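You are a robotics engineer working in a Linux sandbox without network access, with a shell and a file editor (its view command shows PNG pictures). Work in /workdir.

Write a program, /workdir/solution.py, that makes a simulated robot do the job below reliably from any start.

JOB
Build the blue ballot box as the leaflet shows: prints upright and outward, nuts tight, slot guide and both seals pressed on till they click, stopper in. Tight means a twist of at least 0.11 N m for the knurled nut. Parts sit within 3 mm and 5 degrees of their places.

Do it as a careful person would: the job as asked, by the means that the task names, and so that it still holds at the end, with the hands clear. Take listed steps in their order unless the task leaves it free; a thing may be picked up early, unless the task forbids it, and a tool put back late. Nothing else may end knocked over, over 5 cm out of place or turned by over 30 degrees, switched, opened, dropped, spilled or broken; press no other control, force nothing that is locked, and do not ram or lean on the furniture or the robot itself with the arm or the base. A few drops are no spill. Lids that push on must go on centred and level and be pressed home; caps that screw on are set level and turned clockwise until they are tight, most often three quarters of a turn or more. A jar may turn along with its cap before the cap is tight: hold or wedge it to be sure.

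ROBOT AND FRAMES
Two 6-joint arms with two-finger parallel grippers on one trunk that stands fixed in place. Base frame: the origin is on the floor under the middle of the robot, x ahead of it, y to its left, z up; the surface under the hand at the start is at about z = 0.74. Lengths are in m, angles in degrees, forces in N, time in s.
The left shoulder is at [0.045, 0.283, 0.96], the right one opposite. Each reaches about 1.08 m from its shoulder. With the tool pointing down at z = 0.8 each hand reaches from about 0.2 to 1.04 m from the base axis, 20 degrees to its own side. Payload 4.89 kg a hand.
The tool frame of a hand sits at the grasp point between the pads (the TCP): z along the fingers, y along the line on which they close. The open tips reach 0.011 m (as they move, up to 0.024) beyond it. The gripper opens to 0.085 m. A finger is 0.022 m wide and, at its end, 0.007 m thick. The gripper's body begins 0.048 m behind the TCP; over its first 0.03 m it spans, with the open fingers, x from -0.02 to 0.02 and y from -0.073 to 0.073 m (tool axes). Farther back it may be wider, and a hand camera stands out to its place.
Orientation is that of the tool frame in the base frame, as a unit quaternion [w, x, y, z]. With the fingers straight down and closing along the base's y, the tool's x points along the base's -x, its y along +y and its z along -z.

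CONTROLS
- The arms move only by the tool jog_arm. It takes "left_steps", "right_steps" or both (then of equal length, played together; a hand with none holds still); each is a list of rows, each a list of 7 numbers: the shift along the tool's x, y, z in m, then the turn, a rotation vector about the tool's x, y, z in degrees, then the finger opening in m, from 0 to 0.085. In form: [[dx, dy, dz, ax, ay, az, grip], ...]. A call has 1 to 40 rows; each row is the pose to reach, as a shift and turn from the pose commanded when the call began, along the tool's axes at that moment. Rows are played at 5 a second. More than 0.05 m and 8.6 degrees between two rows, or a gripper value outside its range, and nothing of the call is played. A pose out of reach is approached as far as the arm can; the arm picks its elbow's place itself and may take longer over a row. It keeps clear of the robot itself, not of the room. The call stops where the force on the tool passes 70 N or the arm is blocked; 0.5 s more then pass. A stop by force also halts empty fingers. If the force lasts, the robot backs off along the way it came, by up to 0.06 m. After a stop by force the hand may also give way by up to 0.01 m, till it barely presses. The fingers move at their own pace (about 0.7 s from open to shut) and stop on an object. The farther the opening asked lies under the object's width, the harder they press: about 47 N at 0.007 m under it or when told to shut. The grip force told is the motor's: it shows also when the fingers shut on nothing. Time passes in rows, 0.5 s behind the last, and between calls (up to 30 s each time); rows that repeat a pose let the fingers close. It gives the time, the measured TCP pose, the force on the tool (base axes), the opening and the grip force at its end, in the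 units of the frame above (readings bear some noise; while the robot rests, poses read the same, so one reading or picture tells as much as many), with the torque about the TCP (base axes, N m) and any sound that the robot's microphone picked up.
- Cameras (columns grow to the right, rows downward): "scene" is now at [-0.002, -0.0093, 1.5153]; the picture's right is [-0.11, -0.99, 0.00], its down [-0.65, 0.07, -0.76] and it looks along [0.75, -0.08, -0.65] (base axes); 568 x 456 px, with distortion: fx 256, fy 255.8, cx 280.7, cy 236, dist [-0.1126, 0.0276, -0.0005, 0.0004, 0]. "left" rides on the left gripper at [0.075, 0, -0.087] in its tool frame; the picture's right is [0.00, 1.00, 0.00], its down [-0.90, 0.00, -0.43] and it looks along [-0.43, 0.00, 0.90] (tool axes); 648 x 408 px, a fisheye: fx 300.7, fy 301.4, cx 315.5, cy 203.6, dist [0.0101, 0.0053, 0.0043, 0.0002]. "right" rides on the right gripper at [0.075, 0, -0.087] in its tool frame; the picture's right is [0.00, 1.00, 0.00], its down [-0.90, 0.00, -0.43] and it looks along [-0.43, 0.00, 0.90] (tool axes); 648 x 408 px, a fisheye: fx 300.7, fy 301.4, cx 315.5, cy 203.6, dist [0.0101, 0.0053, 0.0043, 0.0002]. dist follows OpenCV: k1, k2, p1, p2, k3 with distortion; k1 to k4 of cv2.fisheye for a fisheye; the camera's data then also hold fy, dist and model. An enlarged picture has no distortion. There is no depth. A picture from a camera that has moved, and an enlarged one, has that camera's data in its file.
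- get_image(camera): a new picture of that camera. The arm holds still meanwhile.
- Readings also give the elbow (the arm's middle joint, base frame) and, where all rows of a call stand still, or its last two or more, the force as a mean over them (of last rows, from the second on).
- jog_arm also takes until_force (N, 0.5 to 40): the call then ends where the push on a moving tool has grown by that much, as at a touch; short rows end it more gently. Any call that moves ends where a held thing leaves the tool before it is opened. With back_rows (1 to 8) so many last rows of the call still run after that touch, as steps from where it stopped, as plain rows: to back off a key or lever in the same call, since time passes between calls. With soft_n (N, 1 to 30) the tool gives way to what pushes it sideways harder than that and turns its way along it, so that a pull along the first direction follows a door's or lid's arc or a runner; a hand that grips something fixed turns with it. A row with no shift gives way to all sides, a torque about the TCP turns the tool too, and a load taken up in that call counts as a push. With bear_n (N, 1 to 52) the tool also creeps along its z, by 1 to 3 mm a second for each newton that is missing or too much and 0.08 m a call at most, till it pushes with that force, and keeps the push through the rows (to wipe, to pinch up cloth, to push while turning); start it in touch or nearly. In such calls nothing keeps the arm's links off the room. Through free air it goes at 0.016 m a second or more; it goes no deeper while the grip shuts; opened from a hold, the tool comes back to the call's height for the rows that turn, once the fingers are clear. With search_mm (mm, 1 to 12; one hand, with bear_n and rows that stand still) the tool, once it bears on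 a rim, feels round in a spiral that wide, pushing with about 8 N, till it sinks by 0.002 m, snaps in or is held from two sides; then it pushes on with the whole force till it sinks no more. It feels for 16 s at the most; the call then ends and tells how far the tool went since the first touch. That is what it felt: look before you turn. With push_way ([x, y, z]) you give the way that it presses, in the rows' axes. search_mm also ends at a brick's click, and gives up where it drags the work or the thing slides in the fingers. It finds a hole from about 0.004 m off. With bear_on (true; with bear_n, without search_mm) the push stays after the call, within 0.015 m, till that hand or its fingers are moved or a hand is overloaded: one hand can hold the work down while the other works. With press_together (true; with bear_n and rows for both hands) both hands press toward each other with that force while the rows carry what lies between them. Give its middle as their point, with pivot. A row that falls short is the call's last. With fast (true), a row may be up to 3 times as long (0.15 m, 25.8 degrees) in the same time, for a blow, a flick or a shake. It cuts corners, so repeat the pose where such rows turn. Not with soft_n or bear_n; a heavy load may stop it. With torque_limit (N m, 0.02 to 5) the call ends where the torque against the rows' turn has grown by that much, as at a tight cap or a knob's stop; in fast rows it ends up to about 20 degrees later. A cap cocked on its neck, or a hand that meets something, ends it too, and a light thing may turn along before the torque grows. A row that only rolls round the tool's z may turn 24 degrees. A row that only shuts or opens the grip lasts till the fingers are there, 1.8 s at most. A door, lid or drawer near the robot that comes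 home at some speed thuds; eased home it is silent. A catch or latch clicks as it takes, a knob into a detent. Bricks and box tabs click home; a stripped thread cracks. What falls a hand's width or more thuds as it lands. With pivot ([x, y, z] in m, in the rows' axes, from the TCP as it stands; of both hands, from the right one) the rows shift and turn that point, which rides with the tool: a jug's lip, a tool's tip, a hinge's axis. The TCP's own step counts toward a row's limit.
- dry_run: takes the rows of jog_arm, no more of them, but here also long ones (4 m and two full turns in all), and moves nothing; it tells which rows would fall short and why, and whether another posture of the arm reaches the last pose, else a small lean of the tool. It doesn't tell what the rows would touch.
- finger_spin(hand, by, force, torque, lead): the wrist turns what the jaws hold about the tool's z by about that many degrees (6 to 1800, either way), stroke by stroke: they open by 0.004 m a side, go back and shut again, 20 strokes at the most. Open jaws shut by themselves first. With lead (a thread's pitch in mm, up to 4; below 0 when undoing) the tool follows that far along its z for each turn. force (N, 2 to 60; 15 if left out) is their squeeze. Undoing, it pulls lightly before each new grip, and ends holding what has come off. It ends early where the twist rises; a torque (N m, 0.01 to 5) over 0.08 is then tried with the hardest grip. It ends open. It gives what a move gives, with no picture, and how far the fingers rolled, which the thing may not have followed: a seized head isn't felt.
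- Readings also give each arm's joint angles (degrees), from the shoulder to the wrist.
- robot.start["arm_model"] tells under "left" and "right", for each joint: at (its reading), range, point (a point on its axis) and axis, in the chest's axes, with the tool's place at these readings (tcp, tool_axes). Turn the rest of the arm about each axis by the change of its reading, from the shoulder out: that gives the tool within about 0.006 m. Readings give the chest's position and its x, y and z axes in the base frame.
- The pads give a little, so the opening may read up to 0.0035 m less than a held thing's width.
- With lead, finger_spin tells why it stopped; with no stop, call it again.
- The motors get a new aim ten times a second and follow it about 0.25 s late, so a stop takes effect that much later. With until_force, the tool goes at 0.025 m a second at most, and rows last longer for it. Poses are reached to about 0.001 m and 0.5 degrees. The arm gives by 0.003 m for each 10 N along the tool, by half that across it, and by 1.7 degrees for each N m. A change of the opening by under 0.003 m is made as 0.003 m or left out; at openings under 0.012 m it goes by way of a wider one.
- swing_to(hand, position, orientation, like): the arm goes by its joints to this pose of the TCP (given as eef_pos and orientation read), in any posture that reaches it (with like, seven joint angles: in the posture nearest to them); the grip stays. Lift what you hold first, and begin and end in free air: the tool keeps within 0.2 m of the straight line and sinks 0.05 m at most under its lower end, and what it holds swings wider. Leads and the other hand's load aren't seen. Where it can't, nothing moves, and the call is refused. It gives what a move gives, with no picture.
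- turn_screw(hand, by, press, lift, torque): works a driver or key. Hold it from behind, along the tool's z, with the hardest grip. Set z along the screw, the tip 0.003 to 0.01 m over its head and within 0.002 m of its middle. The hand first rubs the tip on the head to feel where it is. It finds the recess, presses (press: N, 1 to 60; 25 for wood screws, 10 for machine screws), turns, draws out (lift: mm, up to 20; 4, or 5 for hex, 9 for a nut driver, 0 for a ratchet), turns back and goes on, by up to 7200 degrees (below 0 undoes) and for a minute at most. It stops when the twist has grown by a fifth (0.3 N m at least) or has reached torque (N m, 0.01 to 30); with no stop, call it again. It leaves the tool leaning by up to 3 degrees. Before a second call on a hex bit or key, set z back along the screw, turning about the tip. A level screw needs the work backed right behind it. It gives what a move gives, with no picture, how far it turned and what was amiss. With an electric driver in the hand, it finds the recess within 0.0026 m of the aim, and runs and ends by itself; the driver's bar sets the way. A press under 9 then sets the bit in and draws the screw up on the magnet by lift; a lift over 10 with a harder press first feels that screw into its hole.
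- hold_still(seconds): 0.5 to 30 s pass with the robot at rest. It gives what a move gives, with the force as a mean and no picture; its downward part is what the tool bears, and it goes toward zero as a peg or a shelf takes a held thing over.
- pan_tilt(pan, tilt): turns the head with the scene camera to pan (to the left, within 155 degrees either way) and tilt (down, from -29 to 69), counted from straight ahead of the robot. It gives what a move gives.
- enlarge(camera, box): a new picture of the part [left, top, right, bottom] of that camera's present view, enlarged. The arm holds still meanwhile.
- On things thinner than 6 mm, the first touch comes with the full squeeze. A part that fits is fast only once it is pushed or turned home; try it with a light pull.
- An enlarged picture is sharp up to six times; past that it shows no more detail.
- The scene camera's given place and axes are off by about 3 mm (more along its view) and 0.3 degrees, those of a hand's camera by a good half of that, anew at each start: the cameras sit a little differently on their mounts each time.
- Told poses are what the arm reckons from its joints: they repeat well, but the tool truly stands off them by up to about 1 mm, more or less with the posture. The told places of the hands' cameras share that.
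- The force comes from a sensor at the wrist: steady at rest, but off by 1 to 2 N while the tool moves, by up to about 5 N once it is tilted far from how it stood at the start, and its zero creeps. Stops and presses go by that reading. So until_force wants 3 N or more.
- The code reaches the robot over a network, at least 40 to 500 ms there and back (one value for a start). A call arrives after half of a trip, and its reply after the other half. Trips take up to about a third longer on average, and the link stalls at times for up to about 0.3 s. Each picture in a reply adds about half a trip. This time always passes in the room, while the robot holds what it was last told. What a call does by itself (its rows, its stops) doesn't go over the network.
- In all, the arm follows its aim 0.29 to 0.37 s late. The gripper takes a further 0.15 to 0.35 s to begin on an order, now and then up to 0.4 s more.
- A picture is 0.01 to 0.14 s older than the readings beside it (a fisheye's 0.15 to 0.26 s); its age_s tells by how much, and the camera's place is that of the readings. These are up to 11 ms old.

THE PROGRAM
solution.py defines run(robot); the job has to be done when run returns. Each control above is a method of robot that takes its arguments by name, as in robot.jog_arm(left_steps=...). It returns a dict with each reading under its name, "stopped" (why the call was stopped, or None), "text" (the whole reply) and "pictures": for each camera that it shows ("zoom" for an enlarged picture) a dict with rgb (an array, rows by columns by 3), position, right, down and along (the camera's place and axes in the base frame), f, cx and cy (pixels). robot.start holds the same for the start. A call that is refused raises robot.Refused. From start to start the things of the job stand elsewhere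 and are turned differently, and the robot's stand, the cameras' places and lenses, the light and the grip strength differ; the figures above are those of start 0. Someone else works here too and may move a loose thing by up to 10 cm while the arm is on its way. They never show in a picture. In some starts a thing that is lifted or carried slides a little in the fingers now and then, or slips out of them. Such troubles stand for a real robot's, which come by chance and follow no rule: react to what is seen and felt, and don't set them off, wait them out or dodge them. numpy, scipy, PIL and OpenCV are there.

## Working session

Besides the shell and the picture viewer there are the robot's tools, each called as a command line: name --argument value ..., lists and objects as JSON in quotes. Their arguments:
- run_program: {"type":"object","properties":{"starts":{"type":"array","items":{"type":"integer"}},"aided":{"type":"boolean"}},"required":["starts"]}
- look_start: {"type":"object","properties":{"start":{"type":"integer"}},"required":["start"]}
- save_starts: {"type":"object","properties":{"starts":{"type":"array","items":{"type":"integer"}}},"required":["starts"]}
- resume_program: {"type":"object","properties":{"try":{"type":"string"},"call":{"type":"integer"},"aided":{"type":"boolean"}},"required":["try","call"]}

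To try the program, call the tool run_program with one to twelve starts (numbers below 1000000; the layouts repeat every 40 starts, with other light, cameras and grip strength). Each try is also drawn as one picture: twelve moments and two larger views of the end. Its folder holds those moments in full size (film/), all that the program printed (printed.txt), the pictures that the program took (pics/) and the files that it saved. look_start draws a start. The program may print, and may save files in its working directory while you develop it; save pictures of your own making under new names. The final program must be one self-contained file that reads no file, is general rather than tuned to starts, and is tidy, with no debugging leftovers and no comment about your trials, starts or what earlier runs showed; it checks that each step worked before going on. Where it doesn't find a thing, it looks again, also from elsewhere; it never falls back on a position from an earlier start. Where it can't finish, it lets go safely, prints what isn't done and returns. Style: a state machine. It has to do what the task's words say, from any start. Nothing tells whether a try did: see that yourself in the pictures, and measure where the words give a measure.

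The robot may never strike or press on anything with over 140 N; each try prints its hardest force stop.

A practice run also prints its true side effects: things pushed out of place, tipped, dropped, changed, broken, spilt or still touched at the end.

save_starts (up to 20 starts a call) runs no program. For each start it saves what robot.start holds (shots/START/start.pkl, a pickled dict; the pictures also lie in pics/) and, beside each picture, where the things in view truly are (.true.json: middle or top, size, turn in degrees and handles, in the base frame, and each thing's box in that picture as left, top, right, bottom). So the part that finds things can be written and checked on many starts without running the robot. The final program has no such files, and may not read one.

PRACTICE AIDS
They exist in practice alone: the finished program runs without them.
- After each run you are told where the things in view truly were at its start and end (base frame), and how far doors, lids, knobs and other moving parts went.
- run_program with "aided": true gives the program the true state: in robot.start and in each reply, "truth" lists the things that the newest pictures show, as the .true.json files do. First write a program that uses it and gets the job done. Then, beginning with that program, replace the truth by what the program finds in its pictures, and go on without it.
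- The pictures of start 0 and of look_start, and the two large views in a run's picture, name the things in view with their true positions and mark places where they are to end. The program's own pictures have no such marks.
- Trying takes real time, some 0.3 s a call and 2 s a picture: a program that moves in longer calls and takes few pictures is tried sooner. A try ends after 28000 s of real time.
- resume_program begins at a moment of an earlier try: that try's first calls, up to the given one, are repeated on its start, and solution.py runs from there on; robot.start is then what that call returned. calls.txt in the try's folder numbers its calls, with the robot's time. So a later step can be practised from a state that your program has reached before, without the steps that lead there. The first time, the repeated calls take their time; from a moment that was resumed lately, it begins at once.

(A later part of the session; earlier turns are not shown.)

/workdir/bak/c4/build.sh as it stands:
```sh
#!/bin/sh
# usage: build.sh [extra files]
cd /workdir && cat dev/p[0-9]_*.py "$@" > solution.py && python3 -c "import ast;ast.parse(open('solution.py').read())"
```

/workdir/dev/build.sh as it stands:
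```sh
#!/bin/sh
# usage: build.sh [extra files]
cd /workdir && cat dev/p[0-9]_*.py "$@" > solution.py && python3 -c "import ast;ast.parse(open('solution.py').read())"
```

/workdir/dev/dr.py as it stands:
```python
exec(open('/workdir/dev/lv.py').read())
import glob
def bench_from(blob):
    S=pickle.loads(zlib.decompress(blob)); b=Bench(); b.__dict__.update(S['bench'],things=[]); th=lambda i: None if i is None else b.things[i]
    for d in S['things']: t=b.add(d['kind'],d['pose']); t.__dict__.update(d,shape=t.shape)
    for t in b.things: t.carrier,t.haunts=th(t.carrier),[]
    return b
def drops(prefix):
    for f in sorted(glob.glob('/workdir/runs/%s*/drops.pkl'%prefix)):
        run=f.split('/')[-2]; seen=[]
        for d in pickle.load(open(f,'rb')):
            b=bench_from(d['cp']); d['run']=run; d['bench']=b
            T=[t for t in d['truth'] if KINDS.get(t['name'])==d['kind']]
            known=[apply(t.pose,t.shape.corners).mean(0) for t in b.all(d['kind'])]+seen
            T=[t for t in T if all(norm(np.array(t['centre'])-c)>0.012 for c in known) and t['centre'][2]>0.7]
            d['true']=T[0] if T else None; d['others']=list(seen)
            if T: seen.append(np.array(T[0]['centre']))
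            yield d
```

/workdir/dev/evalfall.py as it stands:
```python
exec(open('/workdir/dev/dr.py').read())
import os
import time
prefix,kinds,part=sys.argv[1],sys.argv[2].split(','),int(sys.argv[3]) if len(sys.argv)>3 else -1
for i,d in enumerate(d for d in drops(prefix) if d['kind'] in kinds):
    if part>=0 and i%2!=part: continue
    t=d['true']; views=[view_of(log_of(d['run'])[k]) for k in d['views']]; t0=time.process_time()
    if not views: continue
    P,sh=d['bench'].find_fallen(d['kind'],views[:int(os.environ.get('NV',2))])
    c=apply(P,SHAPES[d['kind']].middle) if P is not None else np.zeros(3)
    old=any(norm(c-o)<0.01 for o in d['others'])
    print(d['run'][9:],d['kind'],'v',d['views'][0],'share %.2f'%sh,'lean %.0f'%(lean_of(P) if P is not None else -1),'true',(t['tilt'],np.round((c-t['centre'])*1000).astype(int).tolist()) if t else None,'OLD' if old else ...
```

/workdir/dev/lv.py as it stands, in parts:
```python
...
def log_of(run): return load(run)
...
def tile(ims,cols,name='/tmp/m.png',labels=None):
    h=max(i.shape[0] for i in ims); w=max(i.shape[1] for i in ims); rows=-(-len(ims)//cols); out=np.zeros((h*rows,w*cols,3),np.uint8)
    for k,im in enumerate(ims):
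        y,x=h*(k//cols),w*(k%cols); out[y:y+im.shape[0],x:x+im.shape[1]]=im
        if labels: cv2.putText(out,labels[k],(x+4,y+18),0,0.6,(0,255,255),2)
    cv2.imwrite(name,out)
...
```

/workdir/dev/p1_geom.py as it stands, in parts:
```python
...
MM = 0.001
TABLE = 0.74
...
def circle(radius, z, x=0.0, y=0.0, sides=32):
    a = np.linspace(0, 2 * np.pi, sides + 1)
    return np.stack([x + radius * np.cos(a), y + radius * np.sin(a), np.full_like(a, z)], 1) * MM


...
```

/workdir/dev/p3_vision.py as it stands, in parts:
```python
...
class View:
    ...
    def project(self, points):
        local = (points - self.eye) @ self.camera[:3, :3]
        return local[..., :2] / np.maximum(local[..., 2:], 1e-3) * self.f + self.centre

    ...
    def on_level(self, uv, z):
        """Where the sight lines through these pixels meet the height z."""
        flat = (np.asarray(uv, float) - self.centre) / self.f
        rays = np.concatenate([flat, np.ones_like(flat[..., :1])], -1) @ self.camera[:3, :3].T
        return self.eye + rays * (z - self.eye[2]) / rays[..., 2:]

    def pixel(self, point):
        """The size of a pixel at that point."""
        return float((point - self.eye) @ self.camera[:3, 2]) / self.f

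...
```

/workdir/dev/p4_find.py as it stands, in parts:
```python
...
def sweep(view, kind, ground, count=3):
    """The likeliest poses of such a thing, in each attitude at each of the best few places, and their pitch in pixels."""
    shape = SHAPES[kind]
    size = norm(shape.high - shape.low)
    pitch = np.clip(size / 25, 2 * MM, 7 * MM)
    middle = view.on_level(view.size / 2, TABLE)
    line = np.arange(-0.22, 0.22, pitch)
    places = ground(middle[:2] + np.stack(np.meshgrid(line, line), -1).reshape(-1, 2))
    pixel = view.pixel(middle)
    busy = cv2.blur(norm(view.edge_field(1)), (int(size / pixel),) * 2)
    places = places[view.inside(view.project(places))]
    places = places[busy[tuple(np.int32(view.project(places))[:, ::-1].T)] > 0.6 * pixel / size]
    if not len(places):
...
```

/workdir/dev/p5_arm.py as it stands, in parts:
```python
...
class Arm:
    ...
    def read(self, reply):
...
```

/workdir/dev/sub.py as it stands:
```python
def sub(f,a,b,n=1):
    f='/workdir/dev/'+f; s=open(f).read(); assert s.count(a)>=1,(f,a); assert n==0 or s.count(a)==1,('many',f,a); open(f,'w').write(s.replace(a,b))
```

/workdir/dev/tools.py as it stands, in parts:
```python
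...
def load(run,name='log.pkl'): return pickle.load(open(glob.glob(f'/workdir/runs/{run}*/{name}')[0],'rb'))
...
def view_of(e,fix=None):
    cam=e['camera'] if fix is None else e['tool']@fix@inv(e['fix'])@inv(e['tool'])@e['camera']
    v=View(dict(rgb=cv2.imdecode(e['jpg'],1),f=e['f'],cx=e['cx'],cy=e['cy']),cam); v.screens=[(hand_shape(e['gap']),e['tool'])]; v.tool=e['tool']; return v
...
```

```bash
cd /workdir; export OMP_NUM_THREADS=1; dev/build.sh; cat dev/layouts.py | head -30; cat dev/exp_drop.py; (python3 dev/evalfall.py 025 post,nut,seal,guide,stopper 0 > /tmp/e0.txt &  python3 dev/evalfall.py 025 post,nut,seal,guide,stopper 1 > /tmp/e1.txt; wait); sort /tmp/e0.txt /tmp/e1.txt -k2,2 -k1,1
```

```text
exec(open('/workdir/dev/tools.py').read())
KINDS={'ballot box base':'base','ballot box top plate':'top','corner post':'post','knurled nut':'nut','printed panel':'printed','red seal':'seal','slot guide':'guide','slot stopper':'stopper','window panel':'window'}
def start_of(s): return pickle.load(open(f'/workdir/shots/{s%40}/start.pkl','rb'))
def bench_of(s):
    b=Bench(); b.edge=0.58; T=things(s)
    for t in sorted(T,key=lambda t:t['centre'][0]):
        k=KINDS[t['name']]; P=at(t['centre'][0],t['centre'][1],t['foot_top_z'][0])@rz(t['yaw'])
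        if k=='stopper' and t['tilt']>45: P=at(*t['centre'][:2],TABLE+0.009)@rz(t['yaw'])@rx(90)@at(z=-0.014)
        if k=='stopper' and 0.745<t['foot_top_z'][0]: b.add(k,P,b.add('stand',at(z=-0.007)@P))
        else: b.add(k,P)
    pans=b.all('window')+b.all('printed'); c=np.mean([p.pose[:3,3] for p in pans],0)
    rack=b.add('rack',at(c[0],c[1],TABLE)@rz(yaw_of(pans[0].pose)))
    for p,sl in zip(pans,RACK_SLOTS): p.carrier=rack; p.pose=rack.pose@sl
    f=np.array([p.pose[:3,3] for p in b.all('post')]); w=np.linalg.svd(f-f.mean(0))[2][0]
    h=b.add('holder',at(*f.mean(0)[:2],TABLE)@rz(np.degrees(np.arctan2(w[1],w[0]))))
    for p in b.all('post'): p.carrier=h
    return b

def collect(job, spy, arm, thing, out):
    b = job.builder; point = thing.pose[:3, 3] * [1, 1, 0] + UP * TABLE; point[0] = max(point[0], job.bench.edge + 0.08)
    job.bench.things.remove(thing); b.draw_back(arm); arm.grip = WIDE; b.park(b.other(arm)); ids = []; truth = {}
    for yaw, tilt in ((0, 60 * (point[0] - 0.8)), (-60, 25), (35, 25)):
        try: b.go(arm, arm.within_reach(arm.sighting(point, 0.38, yaw * arm.side, tilt)))
        except Trouble as t: note('no view', t); continue
        v = b.view(arm, point + np.array([(0.15 * i, 0.17 * j, 0) for i, j in SIGNS])); ids.append(v.index)
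        for t in spy.last.get('truth', []) or []: truth[(t['name'], tuple(t['centre']))] = t
    out.append(dict(kind=thing.kind, at=thing.pose, views=ids, truth=list(truth.values()), cp=checkpoint(job, spy)))
def run(robot):
    spy = Spy(robot); SPY[:] = [spy]; job = Job(spy); b = job.builder; out = []
    seed = int(abs(robot.start['right_eef_pos'][1]) * 1e4); DROP['rng'] = rng = random.Random(seed)
    def until(test):
        while job.state not in (State.END, State.GIVE_UP) and not test(): job.state = job.step()
    def drop(seat):
        DROP['want'] = lambda arm: True
        try:
            b.fetch(seat); note('carried', seat.kind)
            if seat.kind not in PANELS: b.go(b.right, at(z=seat.hover) @ job.bench.one('base').pose @ (seat.pose if seat.host == 'base' else site(0, -32, 120)) @ inv(b.right.hold))
        except (Trouble, robot.Refused) as t:
            note('TROUBLE', t)
            if 'left the fingers' in str(t): collect(job, spy, b.left if seat.kind in PANELS else b.right, t.missed, out)
            else:
                for arm in (b.left, b.right): b.draw_back(arm)
        DROP['want'] = lambda arm: False
    try:
        until(lambda: job.state is State.POSTS)
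        k = rng.choice([0, 0, 1, 1, 2, 2]) if seed % 4 else -1
        if k < 0:
            for seat in job.seats[:3]: drop(seat)
        else:
            until(lambda: job.state is State.PANELS and sum(s.done for s in job.seats) >= 4 + k)
            for seat in job.seats[4 + k:8]: drop(seat)
        for seat in job.seats[9:12] + job.seats[13:]:
            if job.bench.loose(seat.kind) and lean_of(job.bench.loose(seat.kind)[0].pose) < 45:
                if seat.kind in ('guide', 'stopper'): seat.host, seat.pose = 'base', site(0, -32, 120)
                drop(seat)
    except Exception:
        traceback.print_exc(); note(traceback.format_exc())
    finally:
        pickle.dump(LOG, open('log.pkl', 'wb')); pickle.dump(out, open('drops.pkl', 'wb'))
        open('trace.txt', 'w').write('\n'.join(TRACE) + '\n'); open('texts.txt', 'w').write('\n'.join(spy.texts))
1 guide v 49 share 0.88 lean 0 true (0, [-41, 24, 0])  cpu 18
1 nut v 29 share 0.74 lean 90 true (0, [-55, 416, 3])  cpu 12
1 nut v 33 share 0.64 lean 60 true None  cpu 12
1 nut v 37 share 0.73 lean 90 true (0, [-61, 118, 3])  cpu 12
10 nut v 44 share 0.66 lean 176 true (0, [0, 0, 2])  cpu 14
1 post v 17 share 0.65 lean 89 true (0, [34, -263, -40])  cpu 8
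1 post v 21 share 0.72 lean 0 true (0, [-86, -174, -10])  cpu 8
1 post v 25 share 0.50 lean 90 true (96, [-111, -465, -6])  cpu 7
1 seal v 41 share 0.68 lean 173 true (0, [-81, 302, 1])  cpu 3
1 seal v 45 share 0.96 lean 0 true (90, [-177, 197, 0])  cpu 3
1 stopper v 53 share 0.85 lean 18 true (0, [30, 272, -16])  cpu 15Traceback (most recent call last):
  File "/workdir/dev/evalfall.py", line 9, in <module>
    P,sh=d['bench'].find_fallen(d['kind'],views[:int(os.environ.get('NV',2))])
         ~~~~~~~~~~~~~~~~~~~~~~^^^^^^^^^^^^^^^^^^^^^^^^^^^^^^^^^^^^^^^^^^^^^^^
  File "/workdir/dev/p6_bench.py", line 107, in find_fallen
    return fallen(kind, views, [(thing.shape, thing.pose) for thing in supports], self.screens(*supports), self.ground)
  File "/workdir/dev/p4_find.py", line 204, in fallen
    guesses, pitch = sweep(views[0].unexplained(supports, others), kind, ground)
                     ~~~~~^^^^^^^^^^^^^^^^^^^^^^^^^^^^^^^^^^^^^^^^^^^^^^^^^^^^^^
  File "/workdir/dev/p4_find.py", line 183, in sweep
    tables.append((poses, np.array([rank(view, shape, T + shifts, (), pitch / pixel / 2, 70) for T in poses])))
                                    ~~~~^^^^^^^^^^^^^^^^^^^^^^^^^^^^^^^^^^^^^^^^^^^^^^^^^^^^
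  File "/workdir/dev/p3_vision.py", line 189, in rank
    field = sample(view.edge_field(blur), uv)
  File "/workdir/dev/p3_vision.py", line 93, in sample
    return cv2.remap(image, uv[..., 0], uv[..., 1], cv2.INTER_LINEAR)
           ~~~~~~~~~^^^^^^^^^^^^^^^^^^^^^^^^^^^^^^^^^^^^^^^^^^^^^^^^^
cv2.error: OpenCV(4.12.0) /io/opencv/modules/imgproc/src/imgwarp.cpp:1713: error: (-215:Assertion failed) dst.cols < SHRT_MAX && dst.rows < SHRT_MAX && src.cols < SHRT_MAX && src.rows < SHRT_MAX in function 'remap'

Traceback (most recent call last):
  File "/workdir/dev/evalfall.py", line 9, in <module>
    P,sh=d['bench'].find_fallen(d['kind'],views[:int(os.environ.get('NV',2))])
         ~~~~~~~~~~~~~~~~~~~~~~^^^^^^^^^^^^^^^^^^^^^^^^^^^^^^^^^^^^^^^^^^^^^^^
  File "/workdir/dev/p6_bench.py", line 107, in find_fallen
    return fallen(kind, views, [(thing.shape, thing.pose) for thing in supports], self.screens(*supports), self.ground)
  File "/workdir/dev/p4_find.py", line 204, in fallen
    guesses, pitch = sweep(views[0].unexplained(supports, others), kind, ground)
                     ~~~~~^^^^^^^^^^^^^^^^^^^^^^^^^^^^^^^^^^^^^^^^^^^^^^^^^^^^^^
  File "/workdir/dev/p4_find.py", line 183, in sweep
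    tables.append((poses, np.array([rank(view, shape, T + shifts, (), pitch / pixel / 2, 70) for T in poses])))
                                    ~~~~^^^^^^^^^^^^^^^^^^^^^^^^^^^^^^^^^^^^^^^^^^^^^^^^^^^^
  File "/workdir/dev/p3_vision.py", line 189, in rank
    field = sample(view.edge_field(blur), uv)
  File "/workdir/dev/p3_vision.py", line 93, in sample
    return cv2.remap(image, uv[..., 0], uv[..., 1], cv2.INTER_LINEAR)
           ~~~~~~~~~^^^^^^^^^^^^^^^^^^^^^^^^^^^^^^^^^^^^^^^^^^^^^^^^^
cv2.error: OpenCV(4.12.0) /io/opencv/modules/imgproc/src/imgwarp.cpp:1713: error: (-215:Assertion failed) dst.cols < SHRT_MAX && dst.rows < SHRT_MAX && src.cols < SHRT_MAX && src.rows < SHRT_MAX in function 'remap'
```

```bash
cd /workdir; export OMP_NUM_THREADS=1; cat > dev/showdrops.py <<'E'
exec(open('/workdir/dev/dr.py').read())
kinds=sys.argv[2].split(','); a,b=int(sys.argv[3]),int(sys.argv[4]); ims=[];lab=[]
D=[d for d in drops(sys.argv[1]) if d['kind'] in kinds and d['views']]
print(len(D))
for d in D[a:b]:
    v=view_of(log_of(d['run'])[d['views'][0]]); im=np.clip(v.rgb[...,::-1]*1.3,0,255).astype(np.uint8)
    if d['true']:
        u=v.project(np.array(d['true']['centre'])); cv2.circle(im,tuple(int(x) for x in u.clip(-1e4,1e4)),40,(0,255,0),2)
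    ims.append(cv2.resize(im,(500,500*im.shape[0]//im.shape[1]),interpolation=cv2.INTER_AREA)); lab.append('%s %s v%d'%(d['run'][9:],d['kind'],d['views'][0]))
    print(lab[-1],v.rgb.shape,round(v.pixel(v.on_level(v.centre,TABLE))*1000,2),d['true'] and (d['true']['tilt'],d['true']['centre']))
tile(ims,4,labels=lab)
E
python3 dev/showdrops.py 025 nut 0 12
```

```text
28
1 nut v29 (648, 648, 3) 0.73 (0, [0.714, -0.489, 0.747])
1 nut v33 (648, 648, 3) 0.73 None
1 nut v37 (648, 648, 3) 0.76 (0, [0.706, -0.191, 0.747])
10 nut v44 (648, 648, 3) 0.73 (0, [0.66, -0.326, 0.747])
10 nut v48 (648, 648, 3) 0.78 None
10 nut v52 (648, 648, 3) 0.8 None
11 nut v50 (648, 648, 3) 0.76 (90, [0.69, -0.39, 0.749])
12 nut v45 (648, 648, 3) 0.73 (180, [0.667, -0.232, 0.757])
12 nut v49 (648, 648, 3) 0.8 (0, [0.804, -0.314, 0.747])
12 nut v53 (648, 648, 3) 0.74 None
13 nut v50 (648, 648, 3) 0.78 None
13 nut v54 (648, 648, 3) 0.78 (0, [0.747, -0.335, 0.876])
```

View /tmp/m.png

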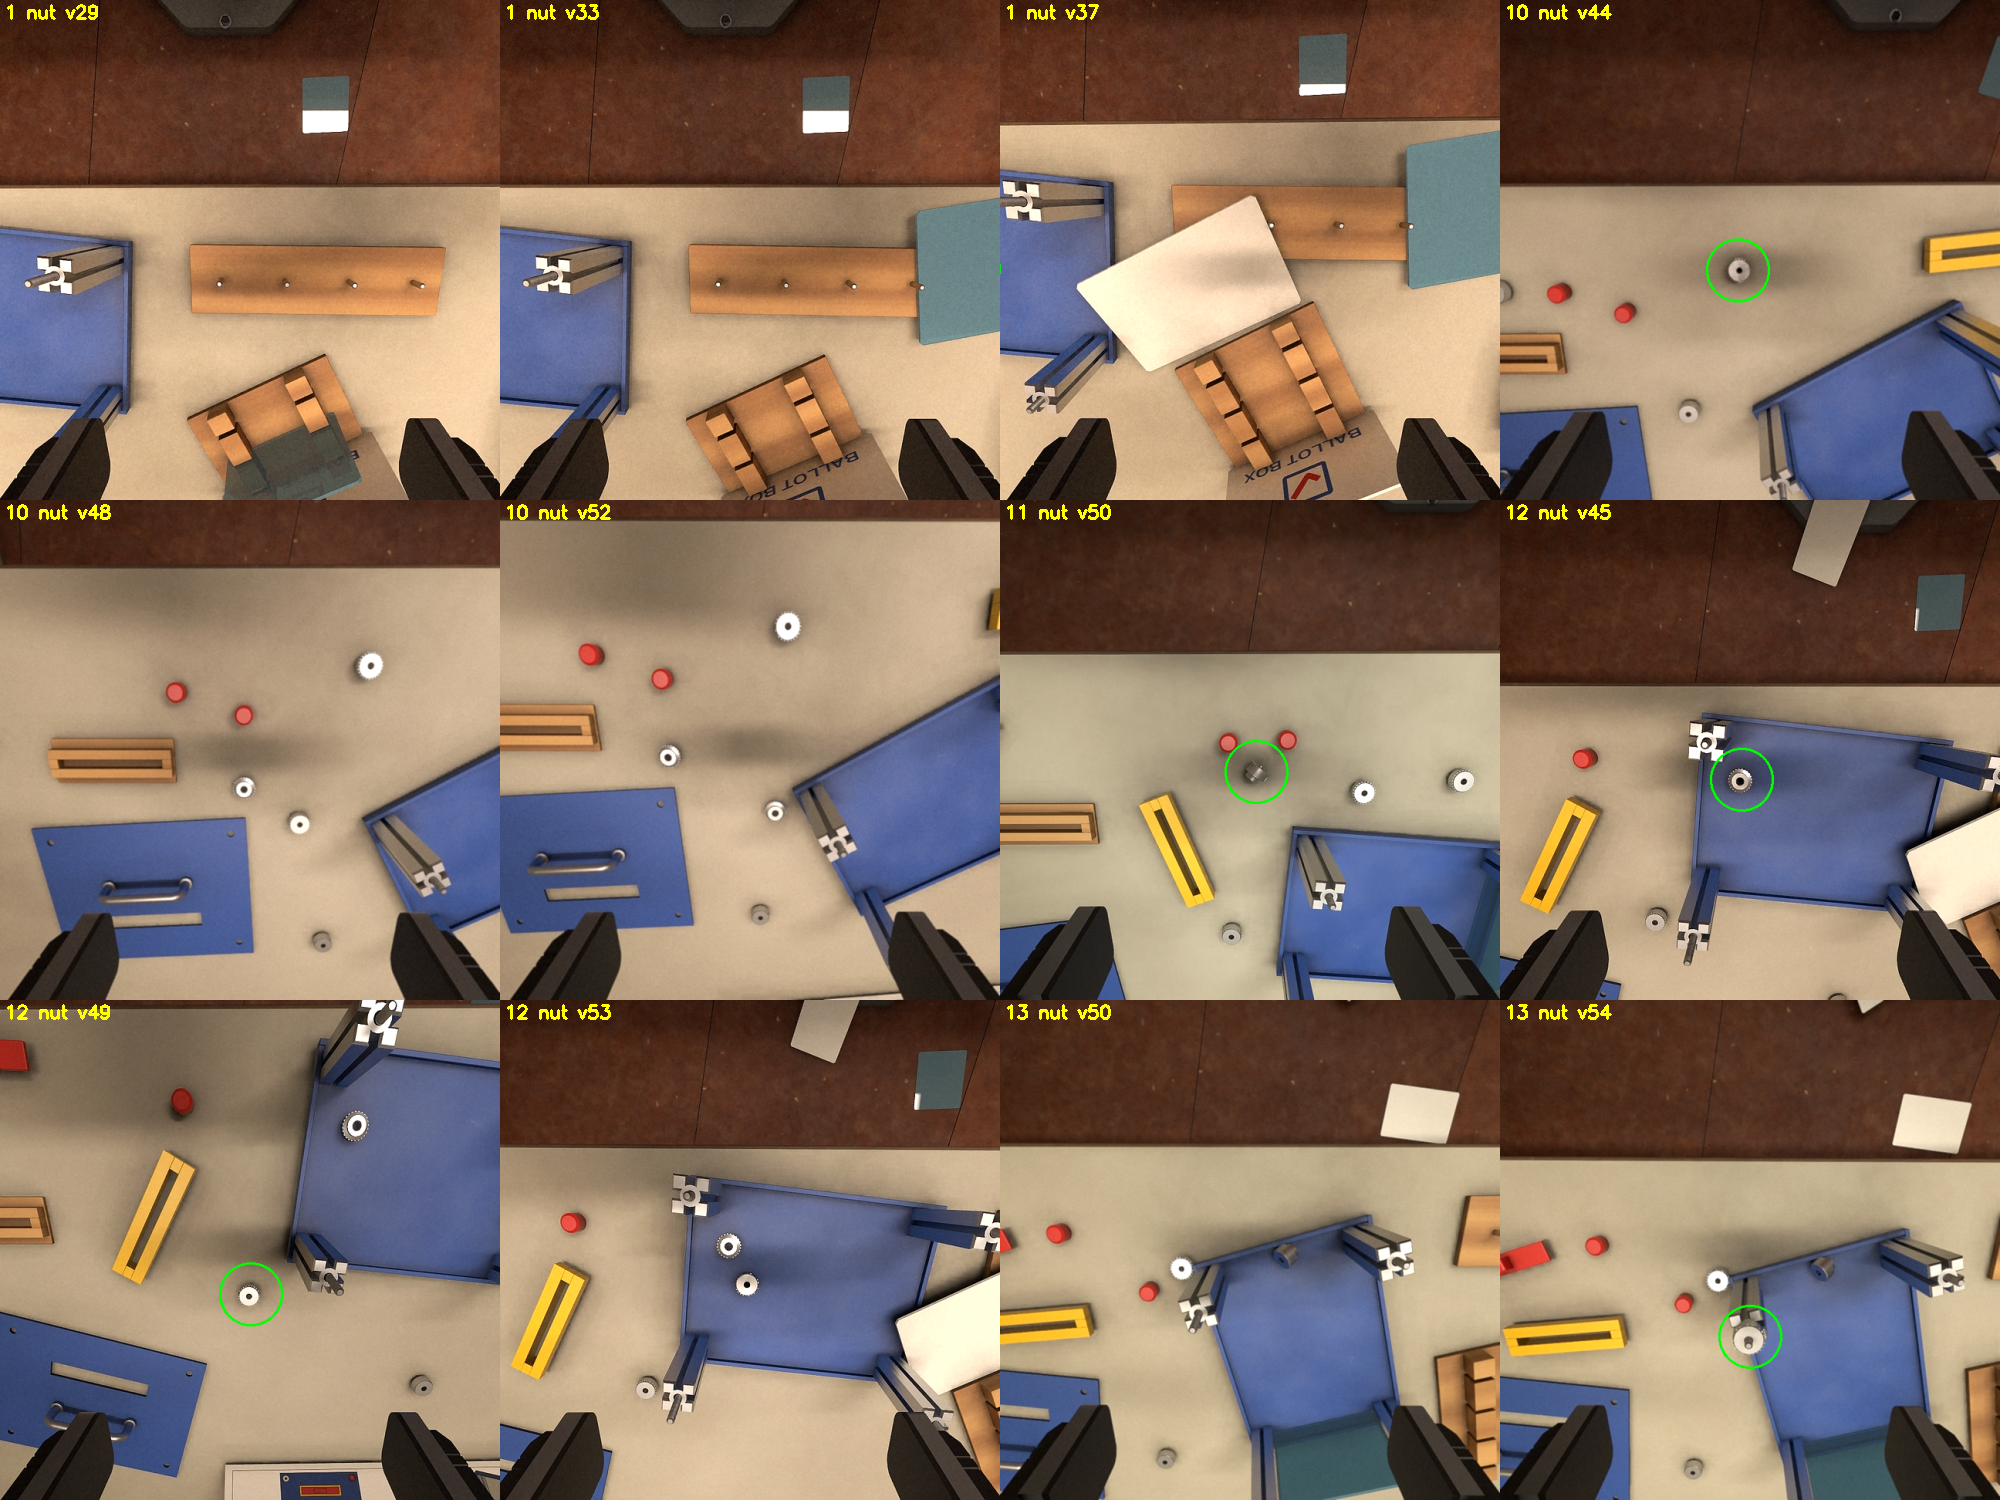

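```bash
cd /workdir; cat dev/tools.py; ls runs | tail -30
```

```text
import pickle,sys,numpy as np,cv2,time
np.set_printoptions(precision=4,suppress=True,linewidth=200)
import glob
for f in sorted(glob.glob('/workdir/dev/p[0-9]_*.py')): exec(compile(open(f).read(),f,'exec'))
def load(run,name='log.pkl'): return pickle.load(open(glob.glob(f'/workdir/runs/{run}*/{name}')[0],'rb'))
def told(p):
    T=np.eye(4); R=np.stack([p['right'],p['down'],p['along']],1); u,s,v=np.linalg.svd(R); T[:3,:3]=u@v; T[:3,3]=p['position']; return T
def draw(view,items,gain=1.4,scale=1,crop=None,pad=25):
    im=np.clip(view.rgb[...,::-1]*gain,0,255).astype(np.uint8)
    uvs=[view.project(apply(T,outline(view,s,T,[(a,b) for a,b in items if b is not T],spacing=6.0/scale)[0])) for s,T in items]
    o=np.zeros(2)
    if crop and len(np.vstack(uvs)):
        a=np.vstack(uvs); o=np.maximum(a.min(0)-pad,0).astype(int); h=(a.max(0)+pad).astype(int); im=im[o[1]:h[1],o[0]:h[0]]
    im=cv2.resize(im,None,fx=scale,fy=scale,interpolation=cv2.INTER_CUBIC)
    for uv in uvs:
        for u,v in (uv-o+0.5)*scale-0.5: cv2.circle(im,(int(u*16),int(v*16)),12,(0,255,0),-1,cv2.LINE_AA,4)
    return im
def show(T): return '%.4f %.4f %.4f yaw %.2f lean %.2f'%(*T[:3,3],yaw_of(T),lean_of(T))
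sys.path.insert(0,'/workdir/dev')
from mont import mont
from kin import things
def view_of(e,fix=None):
    cam=e['camera'] if fix is None else e['tool']@fix@inv(e['fix'])@inv(e['tool'])@e['camera']
    v=View(dict(rgb=cv2.imdecode(e['jpg'],1),f=e['f'],cx=e['cx'],cy=e['cy']),cam); v.screens=[(hand_shape(e['gap']),e['tool'])]; v.tool=e['tool']; return v
def truth(s,name):
    return [at(t['centre'][0],t['centre'][1],t['foot_top_z'][0])@rz(t['yaw']) for t in things(s) if name in t['name']]
def fit_dims(views,make,q0,pose,spread,reach=(6,5,3,2),qs=2.0,screens=()):
    from scipy.optimize import least_squares
    from scipy.spatial import cKDTree
    names=list(q0); q=np.array([q0[k] for k in names],float); spread=np.array(spread,float)
    mk=lambda q: make(**dict(zip(names,q)))
    P0=pose; pose,sh=locate(views,mk(q),pose,spread,screens); q00=q.copy()
    ds=np.zeros((len(views),3))
    for span in reach:
        G=[]
        for v,d in zip(views,ds):
            T=at(*d*MM)@pose; pts,ways=outline(v,mk(q),T,screens); uv,n=across(v,T,pts,ways); o=edge_offsets(v,uv,n,span); ok=np.isfinite(o)
            G.append((uv[ok]+n[ok]*o[ok,None],n[ok],uv[ok]))
        def res(x):
            s=mk(x[:len(q)]); P=pose@nudge(x[len(q):len(q)+6]*spread); r=[(x[:len(q)]-q00)/qs]
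            off=inv(P0)@P; r.append(np.r_[off[:3,3],rotvec_of(off)]/spread)
            D=x[len(q)+6:].reshape(-1,3); r.append(D.ravel()/0.15)
            for v,(g,n,u0),d in zip(views,G,D):
                T=at(*d*MM)@P; eye=apply(inv(T),v.eye); pieces=[k.edges(eye) for k in s.solids]+[(l[:-1],l[1:]) for l in s.lines]
                a,b=(v.project(apply(T,np.vstack(p))) for p in zip(*pieces)); e=b-a; ln=norm(e)+1e-9; e=e/ln[:,None]
                t=np.clip(((u0[:,None]-a)*e).sum(2),0,ln); foot=a+e*t[...,None]; dist=norm(u0[:,None]-foot)+20*np.abs(n@e.T); k=dist.argmin(1)
                m=e[k][:,::-1]*[1,-1]; m*=np.sign((m*n).sum(1))[:,None]; z=((a[k]-g)*m).sum(1)/(0.25*span); r.append(0.5*np.sign(z)*np.sqrt(np.log1p(z*z)))
            return np.concatenate(r)
        o=least_squares(res,np.r_[q,np.zeros(6),ds.ravel()],diff_step=None,x_scale=1.0,jac=lambda x:(lambda r0:np.stack([(res(x+0.02*d)-r0)/0.02 for d in np.eye(len(x))],1))(res(x)),max_nfev=8)
        q=o.x[:len(q)]; pose=pose@nudge(o.x[len(q):len(q)+6]*spread); ds=o.x[len(q)+6:].reshape(-1,3)
    print({k:round(float(x),2) for k,x in zip(names,q)},show(pose),'shares',[round(refine([v],mk(q),at(*d*MM)@pose,[1e-4]*3+[.01]*3,screens,2)[1],2) for v,d in zip(views,ds)],ds.round(2).tolist())
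    return [draw(v,[(mk(q),at(*d*MM)@pose)],crop=True) for v,d in zip(views,ds)]
class Rb: pass
def fixes(L,s):
    Rb.start=pickle.load(open(f'/workdir/shots/{s%40}/start.pkl','rb')); fix={}
    for e in L[:2]:
        a=Arm(Rb,e['hand']); a.pose=e['tool']; a.view=lambda p,e=e: view_of(e); a.calibrate(); fix[e['hand']]=a.mount_error
    return fix
023_start57
023_start64
023_start66
023_start69
023_start78
023_start79
024_start81
024_start82
024_start83
024_start85
024_start86
024_start89
024_start90
024_start92
024_start93
024_start94
024_start96
024_start98
025_start1
025_start10
025_start11
025_start12
025_start13
025_start14
025_start2
025_start3
025_start4
025_start5
025_start6
025_start9
```

```bash
cd /workdir; export OMP_NUM_THREADS=1; python3 - <<'E'
s=open('/workdir/dev/tools.py').read()
s=s.replace("glob.glob(f'/workdir/runs/{run}*/{name}')[0]","sorted(glob.glob(f'/workdir/runs/{run}*/{name}'),key=len)[0]")
open('/workdir/dev/tools.py','w').write(s)
exec(open('/workdir/dev/sub.py').read())
sub('p4_find.py',"pitch = np.clip(size / 25, 2 * MM, 7 * MM)","pitch = np.clip(size / 25, 2.5 * MM, 7 * MM)")
E
(python3 dev/evalfall.py 025 post,nut,seal,guide,stopper 0 > /tmp/e0.txt 2>&1 &  python3 dev/evalfall.py 025 post,nut,seal,guide,stopper 1 > /tmp/e1.txt 2>&1; wait); sort /tmp/e0.txt /tmp/e1.txt -k2,2 -k1,1
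```

```text
1 guide v 49 share 0.94 lean 0 true (0, [0, 0, -1])  cpu 16
10 guide v 64 share 0.49 lean 90 true None  cpu 19
11 guide v 64 share 0.93 lean 0 true (0, [0, 0, 2])  cpu 21
12 guide v 65 share 0.91 lean 15 true (16, [0, -2, -2])  cpu 20
13 guide v 67 share 0.89 lean 0 true (0, [-1, -1, 1])  cpu 19
2 guide v 72 share 0.87 lean 0 true (0, [0, 0, 0])  cpu 21
3 guide v 73 share 0.96 lean 0 true (0, [1, 0, 0])  cpu 20
4 guide v 68 share 0.74 lean 90 true (90, [0, 7, -1])  cpu 20
5 guide v 45 share 0.99 lean 0 true (0, [-1, 0, 0])  cpu 19
6 guide v 55 share 0.90 lean 88 true (89, [0, 0, -1])  cpu 19
9 guide v 72 share 0.60 lean 174 true (45, [-2, -4, 6])  cpu 20
1 nut v 29 share 0.46 lean 5 true (0, [91, 164, 6])  cpu 8
1 nut v 33 share 0.60 lean 59 true None  cpu 7
1 nut v 37 share 0.72 lean 0 true (0, [-1, 0, 0])  cpu 8
10 nut v 44 share 0.73 lean 3 true (0, [-1, 0, 0])  cpu 8
10 nut v 48 share 0.66 lean 1 true None OLD cpu 9
10 nut v 52 share 0.57 lean 0 true None OLD cpu 12
11 nut v 50 share 0.59 lean 59 true (90, [198, 73, 11])  cpu 8
12 nut v 45 share 0.67 lean 178 true (180, [34, 177, -9])  cpu 9
12 nut v 49 share 0.61 lean 53 true (0, [77, -185, 8])  cpu 11
12 nut v 53 share 0.73 lean 0 true None  cpu 9
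13 nut v 50 share 0.72 lean 0 true None  cpu 8
13 nut v 54 share 0.72 lean 0 true (0, [-8, -30, -129])  cpu 8
14 nut v 79 share 0.33 lean 59 true (90, [-64, -307, 4])  cpu 9
2 nut v 52 share 0.62 lean 59 true None  cpu 9
2 nut v 56 share 0.52 lean 61 true (180, [121, 29, 3])  cpu 9
2 nut v 60 share 0.64 lean 51 true (0, [111, -173, 7])  cpu 10
3 nut v 53 share 0.57 lean 178 true (90, [-105, 49, -19])  cpu 10
3 nut v 57 share 0.64 lean 90 true (90, [7, -6, 1])  cpu 8
3 nut v 61 share 0.62 lean 6 true None  cpu 8
5 nut v 25 share 0.82 lean 90 true None  cpu 9
5 nut v 29 share 0.64 lean 59 true None  cpu 7
5 nut v 33 share 0.64 lean 2 true (0, [74, 20, 5])  cpu 8
6 nut v 35 share 0.69 lean 91 true None  cpu 8
6 nut v 39 share 0.58 lean 59 true None  cpu 9
6 nut v 43 share 0.78 lean 180 true None  cpu 7
9 nut v 52 share 0.74 lean 0 true None  cpu 8
9 nut v 56 share 0.62 lean 0 true (0, [1, -1, 0])  cpu 10
9 nut v 60 share 0.69 lean 0 true None  cpu 8
1 post v 17 share 0.47 lean 90 true (0, [-43, 121, -44])  cpu 8
1 post v 21 share 0.37 lean 180 true (0, [119, -216, -10])  cpu 7
1 post v 25 share 0.75 lean 84 true (96, [0, -1, -1])  cpu 7
5 post v 13 share 0.82 lean 89 true (90, [-1, -1, -1])  cpu 8
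5 post v 17 share 0.89 lean 90 true (0, [81, -28, -49]) OLD cpu 7
5 post v 21 share 0.79 lean 90 true (0, [68, 30, -48]) OLD cpu 7
6 post v 23 share 0.57 lean 90 true (0, [13, 120, -44])  cpu 7
6 post v 27 share 0.59 lean 87 true (0, [-3, 64, -48])  cpu 7
6 post v 31 share 0.74 lean 0 true (0, [-1, 0, 0])  cpu 7
1 seal v 41 share 0.92 lean 2 true (0, [0, 0, -1])  cpu 2
1 seal v 45 share 0.90 lean 179 true (90, [-100, 194, -2]) OLD cpu 3
10 seal v 56 share 0.54 lean 87 true None  cpu 3
10 seal v 60 share 1.00 lean 178 true None  cpu 3
11 seal v 56 share 0.76 lean 174 true (90, [26, 255, -1])  cpu 3
11 seal v 60 share 0.93 lean 90 true (0, [-189, -115, -143]) OLD cpu 3
12 seal v 57 share 0.77 lean 4 true None OLD cpu 3
12 seal v 61 share 0.90 lean 91 true (90, [0, -2, -2])  cpu 3
13 seal v 59 share 0.69 lean 90 true None  cpu 2
13 seal v 63 share 0.98 lean 0 true (0, [-1, -2, 0])  cpu 3
14 seal v 85 share 0.91 lean 88 true (90, [0, 0, -1])  cpu 3
14 seal v 89 share 0.71 lean 94 true (56, [-8, 79, -14])  cpu 3
2 seal v 64 share 0.77 lean 173 true (90, [104, -22, -2]) OLD cpu 3
2 seal v 68 share 1.00 lean 179 true (0, [0, 0, -2])  cpu 3
3 seal v 65 share 0.80 lean 0 true (0, [1, 0, 1])  cpu 3
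3 seal v 69 share 0.70 lean 0 true (90, [26, 116, 11]) OLD cpu 3
4 seal v 60 share 0.58 lean 88 true (42, [50, 153, -139])  cpu 3
4 seal v 64 share 0.82 lean 0 true (0, [0, -1, 0])  cpu 4
5 seal v 37 share 0.75 lean 177 true (90, [51, 217, 18])  cpu 2
5 seal v 41 share 0.65 lean 90 true (0, [-143, 168, -134])  cpu 3
6 seal v 47 share 0.87 lean 90 true (90, [0, 0, -2])  cpu 3
6 seal v 51 share 0.76 lean 92 true (90, [-60, 213, 10])  cpu 3
9 seal v 64 share 0.81 lean 87 true (90, [-71, 171, -3])  cpu 2
9 seal v 68 share 0.61 lean 180 true (0, [-84, -36, -143])  cpu 3
1 stopper v 53 share 0.85 lean 0 true (0, [-1, 0, 0])  cpu 15
11 stopper v 68 share 0.80 lean 102 true (55, [-33, 227, -3])  cpu 22
12 stopper v 69 share 0.73 lean 105 true (0, [41, 43, 5])  cpu 17
14 stopper v 94 share 0.71 lean 102 true (178, [222, 104, -6])  cpu 23
2 stopper v 76 share 0.78 lean 0 true (0, [0, 0, 0])  cpu 17
4 stopper v 72 share 0.78 lean 0 true (0, [135, 139, 0]) OLD cpu 23
5 stopper v 49 share 0.82 lean 88 true (90, [-1, 0, -6])  cpu 16
6 stopper v 59 share 0.89 lean 131 true (57, [189, 6, -15])  cpu 22
9 stopper v 76 share 0.93 lean 31 true (102, [216, 187, 10])  cpu 19
```

```bash
cd /workdir; ls runs/025_start10 | head -20; python3 - <<'E'
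import pickle
D=pickle.load(open('/workdir/runs/025_start10/drops.pkl','rb'))
for d in D: print(d['kind'],d['views'],[(t['name'],t['centre'],t['tilt']) for t in d['truth'] if 'nut' in t['name'] or 'seal' in t['name']])
print(D[-1]['truth'][0])
E
```

```text
calls.txt
drops.pkl
film
film.png
log.pkl
pics
printed.txt
solution.py
texts.txt
trace.txt
window [32, 33, 34] [('knurled nut', [0.796, -0.376, 0.747], 0), ('red seal', [0.68, -0.485, 0.748], 0), ('knurled nut', [0.642, -0.393, 0.747], 0), ('red seal', [0.698, -0.429, 0.748], 0)]
window [36, 37, 38] [('knurled nut', [0.796, -0.376, 0.747], 0), ('red seal', [0.68, -0.485, 0.748], 0), ('knurled nut', [0.642, -0.393, 0.747], 0), ('red seal', [0.698, -0.429, 0.748], 0)]
printed [40, 41, 42] [('knurled nut', [0.796, -0.376, 0.747], 0), ('red seal', [0.68, -0.485, 0.748], 0), ('knurled nut', [0.642, -0.393, 0.747], 0), ('red seal', [0.698, -0.429, 0.748], 0)]
nut [44, 45, 46] [('knurled nut', [0.796, -0.376, 0.747], 0), ('red seal', [0.68, -0.485, 0.748], 0), ('knurled nut', [0.66, -0.326, 0.747], 0), ('red seal', [0.698, -0.429, 0.748], 0)]
nut [48, 49, 50] [('knurled nut', [0.796, -0.376, 0.747], 0), ('red seal', [0.68, -0.485, 0.748], 0), ('knurled nut', [0.66, -0.326, 0.747], 0), ('red seal', [0.698, -0.429, 0.748], 0)]
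nut [52, 53, 54] []
seal [56, 57, 58] []
seal [60, 61, 62] []
guide [64, 65, 66] []Traceback (most recent call last):
  File "<stdin>", line 4, in <module>
IndexError: list index out of range
```

```bash
cd /workdir; export OMP_NUM_THREADS=1; python3 dev/showdrops.py 025 post,stopper 0 12; cp /tmp/m.png /tmp/m1.png; python3 dev/showdrops.py 025 window,printed 0 12
```

```text
18
1 post v17 (648, 648, 3) 0.78 (0, [0.75, 0.055, 0.805])
1 post v21 (648, 648, 3) 0.78 (0, [0.741, 0.111, 0.805])
1 post v25 (648, 648, 3) 0.75 (96, [0.798, 0.184, 0.757])
1 stopper v53 (648, 648, 3) 0.76 (0, [0.709, -0.668, 0.754])
11 stopper v68 (648, 648, 3) 0.79 (55, [0.779, -0.508, 0.752])
12 stopper v69 (648, 648, 3) 0.74 (0, [0.674, -0.357, 0.754])
14 stopper v94 (648, 648, 3) 0.82 (178, [0.8, -0.303, 0.755])
2 stopper v76 (648, 648, 3) 0.76 (0, [0.7, -0.474, 0.754])
4 stopper v72 (648, 648, 3) 0.81 (0, [0.807, -0.428, 0.754])
5 post v13 (648, 648, 3) 0.77 (90, [0.75, 0.044, 0.755])
5 post v17 (648, 648, 3) 0.74 (0, [0.669, 0.071, 0.805])
5 post v21 (648, 648, 3) 0.74 (0, [0.681, 0.016, 0.805])
25
10 window v32 (648, 648, 3) 0.74 None
10 window v36 (648, 648, 3) 0.78 (93, [0.671, 0.195, 0.762])
10 printed v40 (648, 648, 3) 0.76 (105, [0.657, 0.145, 0.76])
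11 window v38 (648, 648, 3) 0.74 None
11 printed v42 (648, 648, 3) 0.73 (98, [0.619, 0.18, 0.746])
11 printed v46 (648, 648, 3) 0.74 (98, [0.621, 0.087, 0.749])
12 window v29 (648, 648, 3) 0.73 None
12 window v33 (648, 648, 3) 0.73 (97, [0.66, 0.247, 0.748])
12 printed v37 (648, 648, 3) 0.76 (72, [0.727, 0.012, 0.758])
12 printed v41 (648, 648, 3) 0.73 None
13 window v38 (648, 648, 3) 0.76 None
13 printed v42 (648, 648, 3) 0.75 None
```

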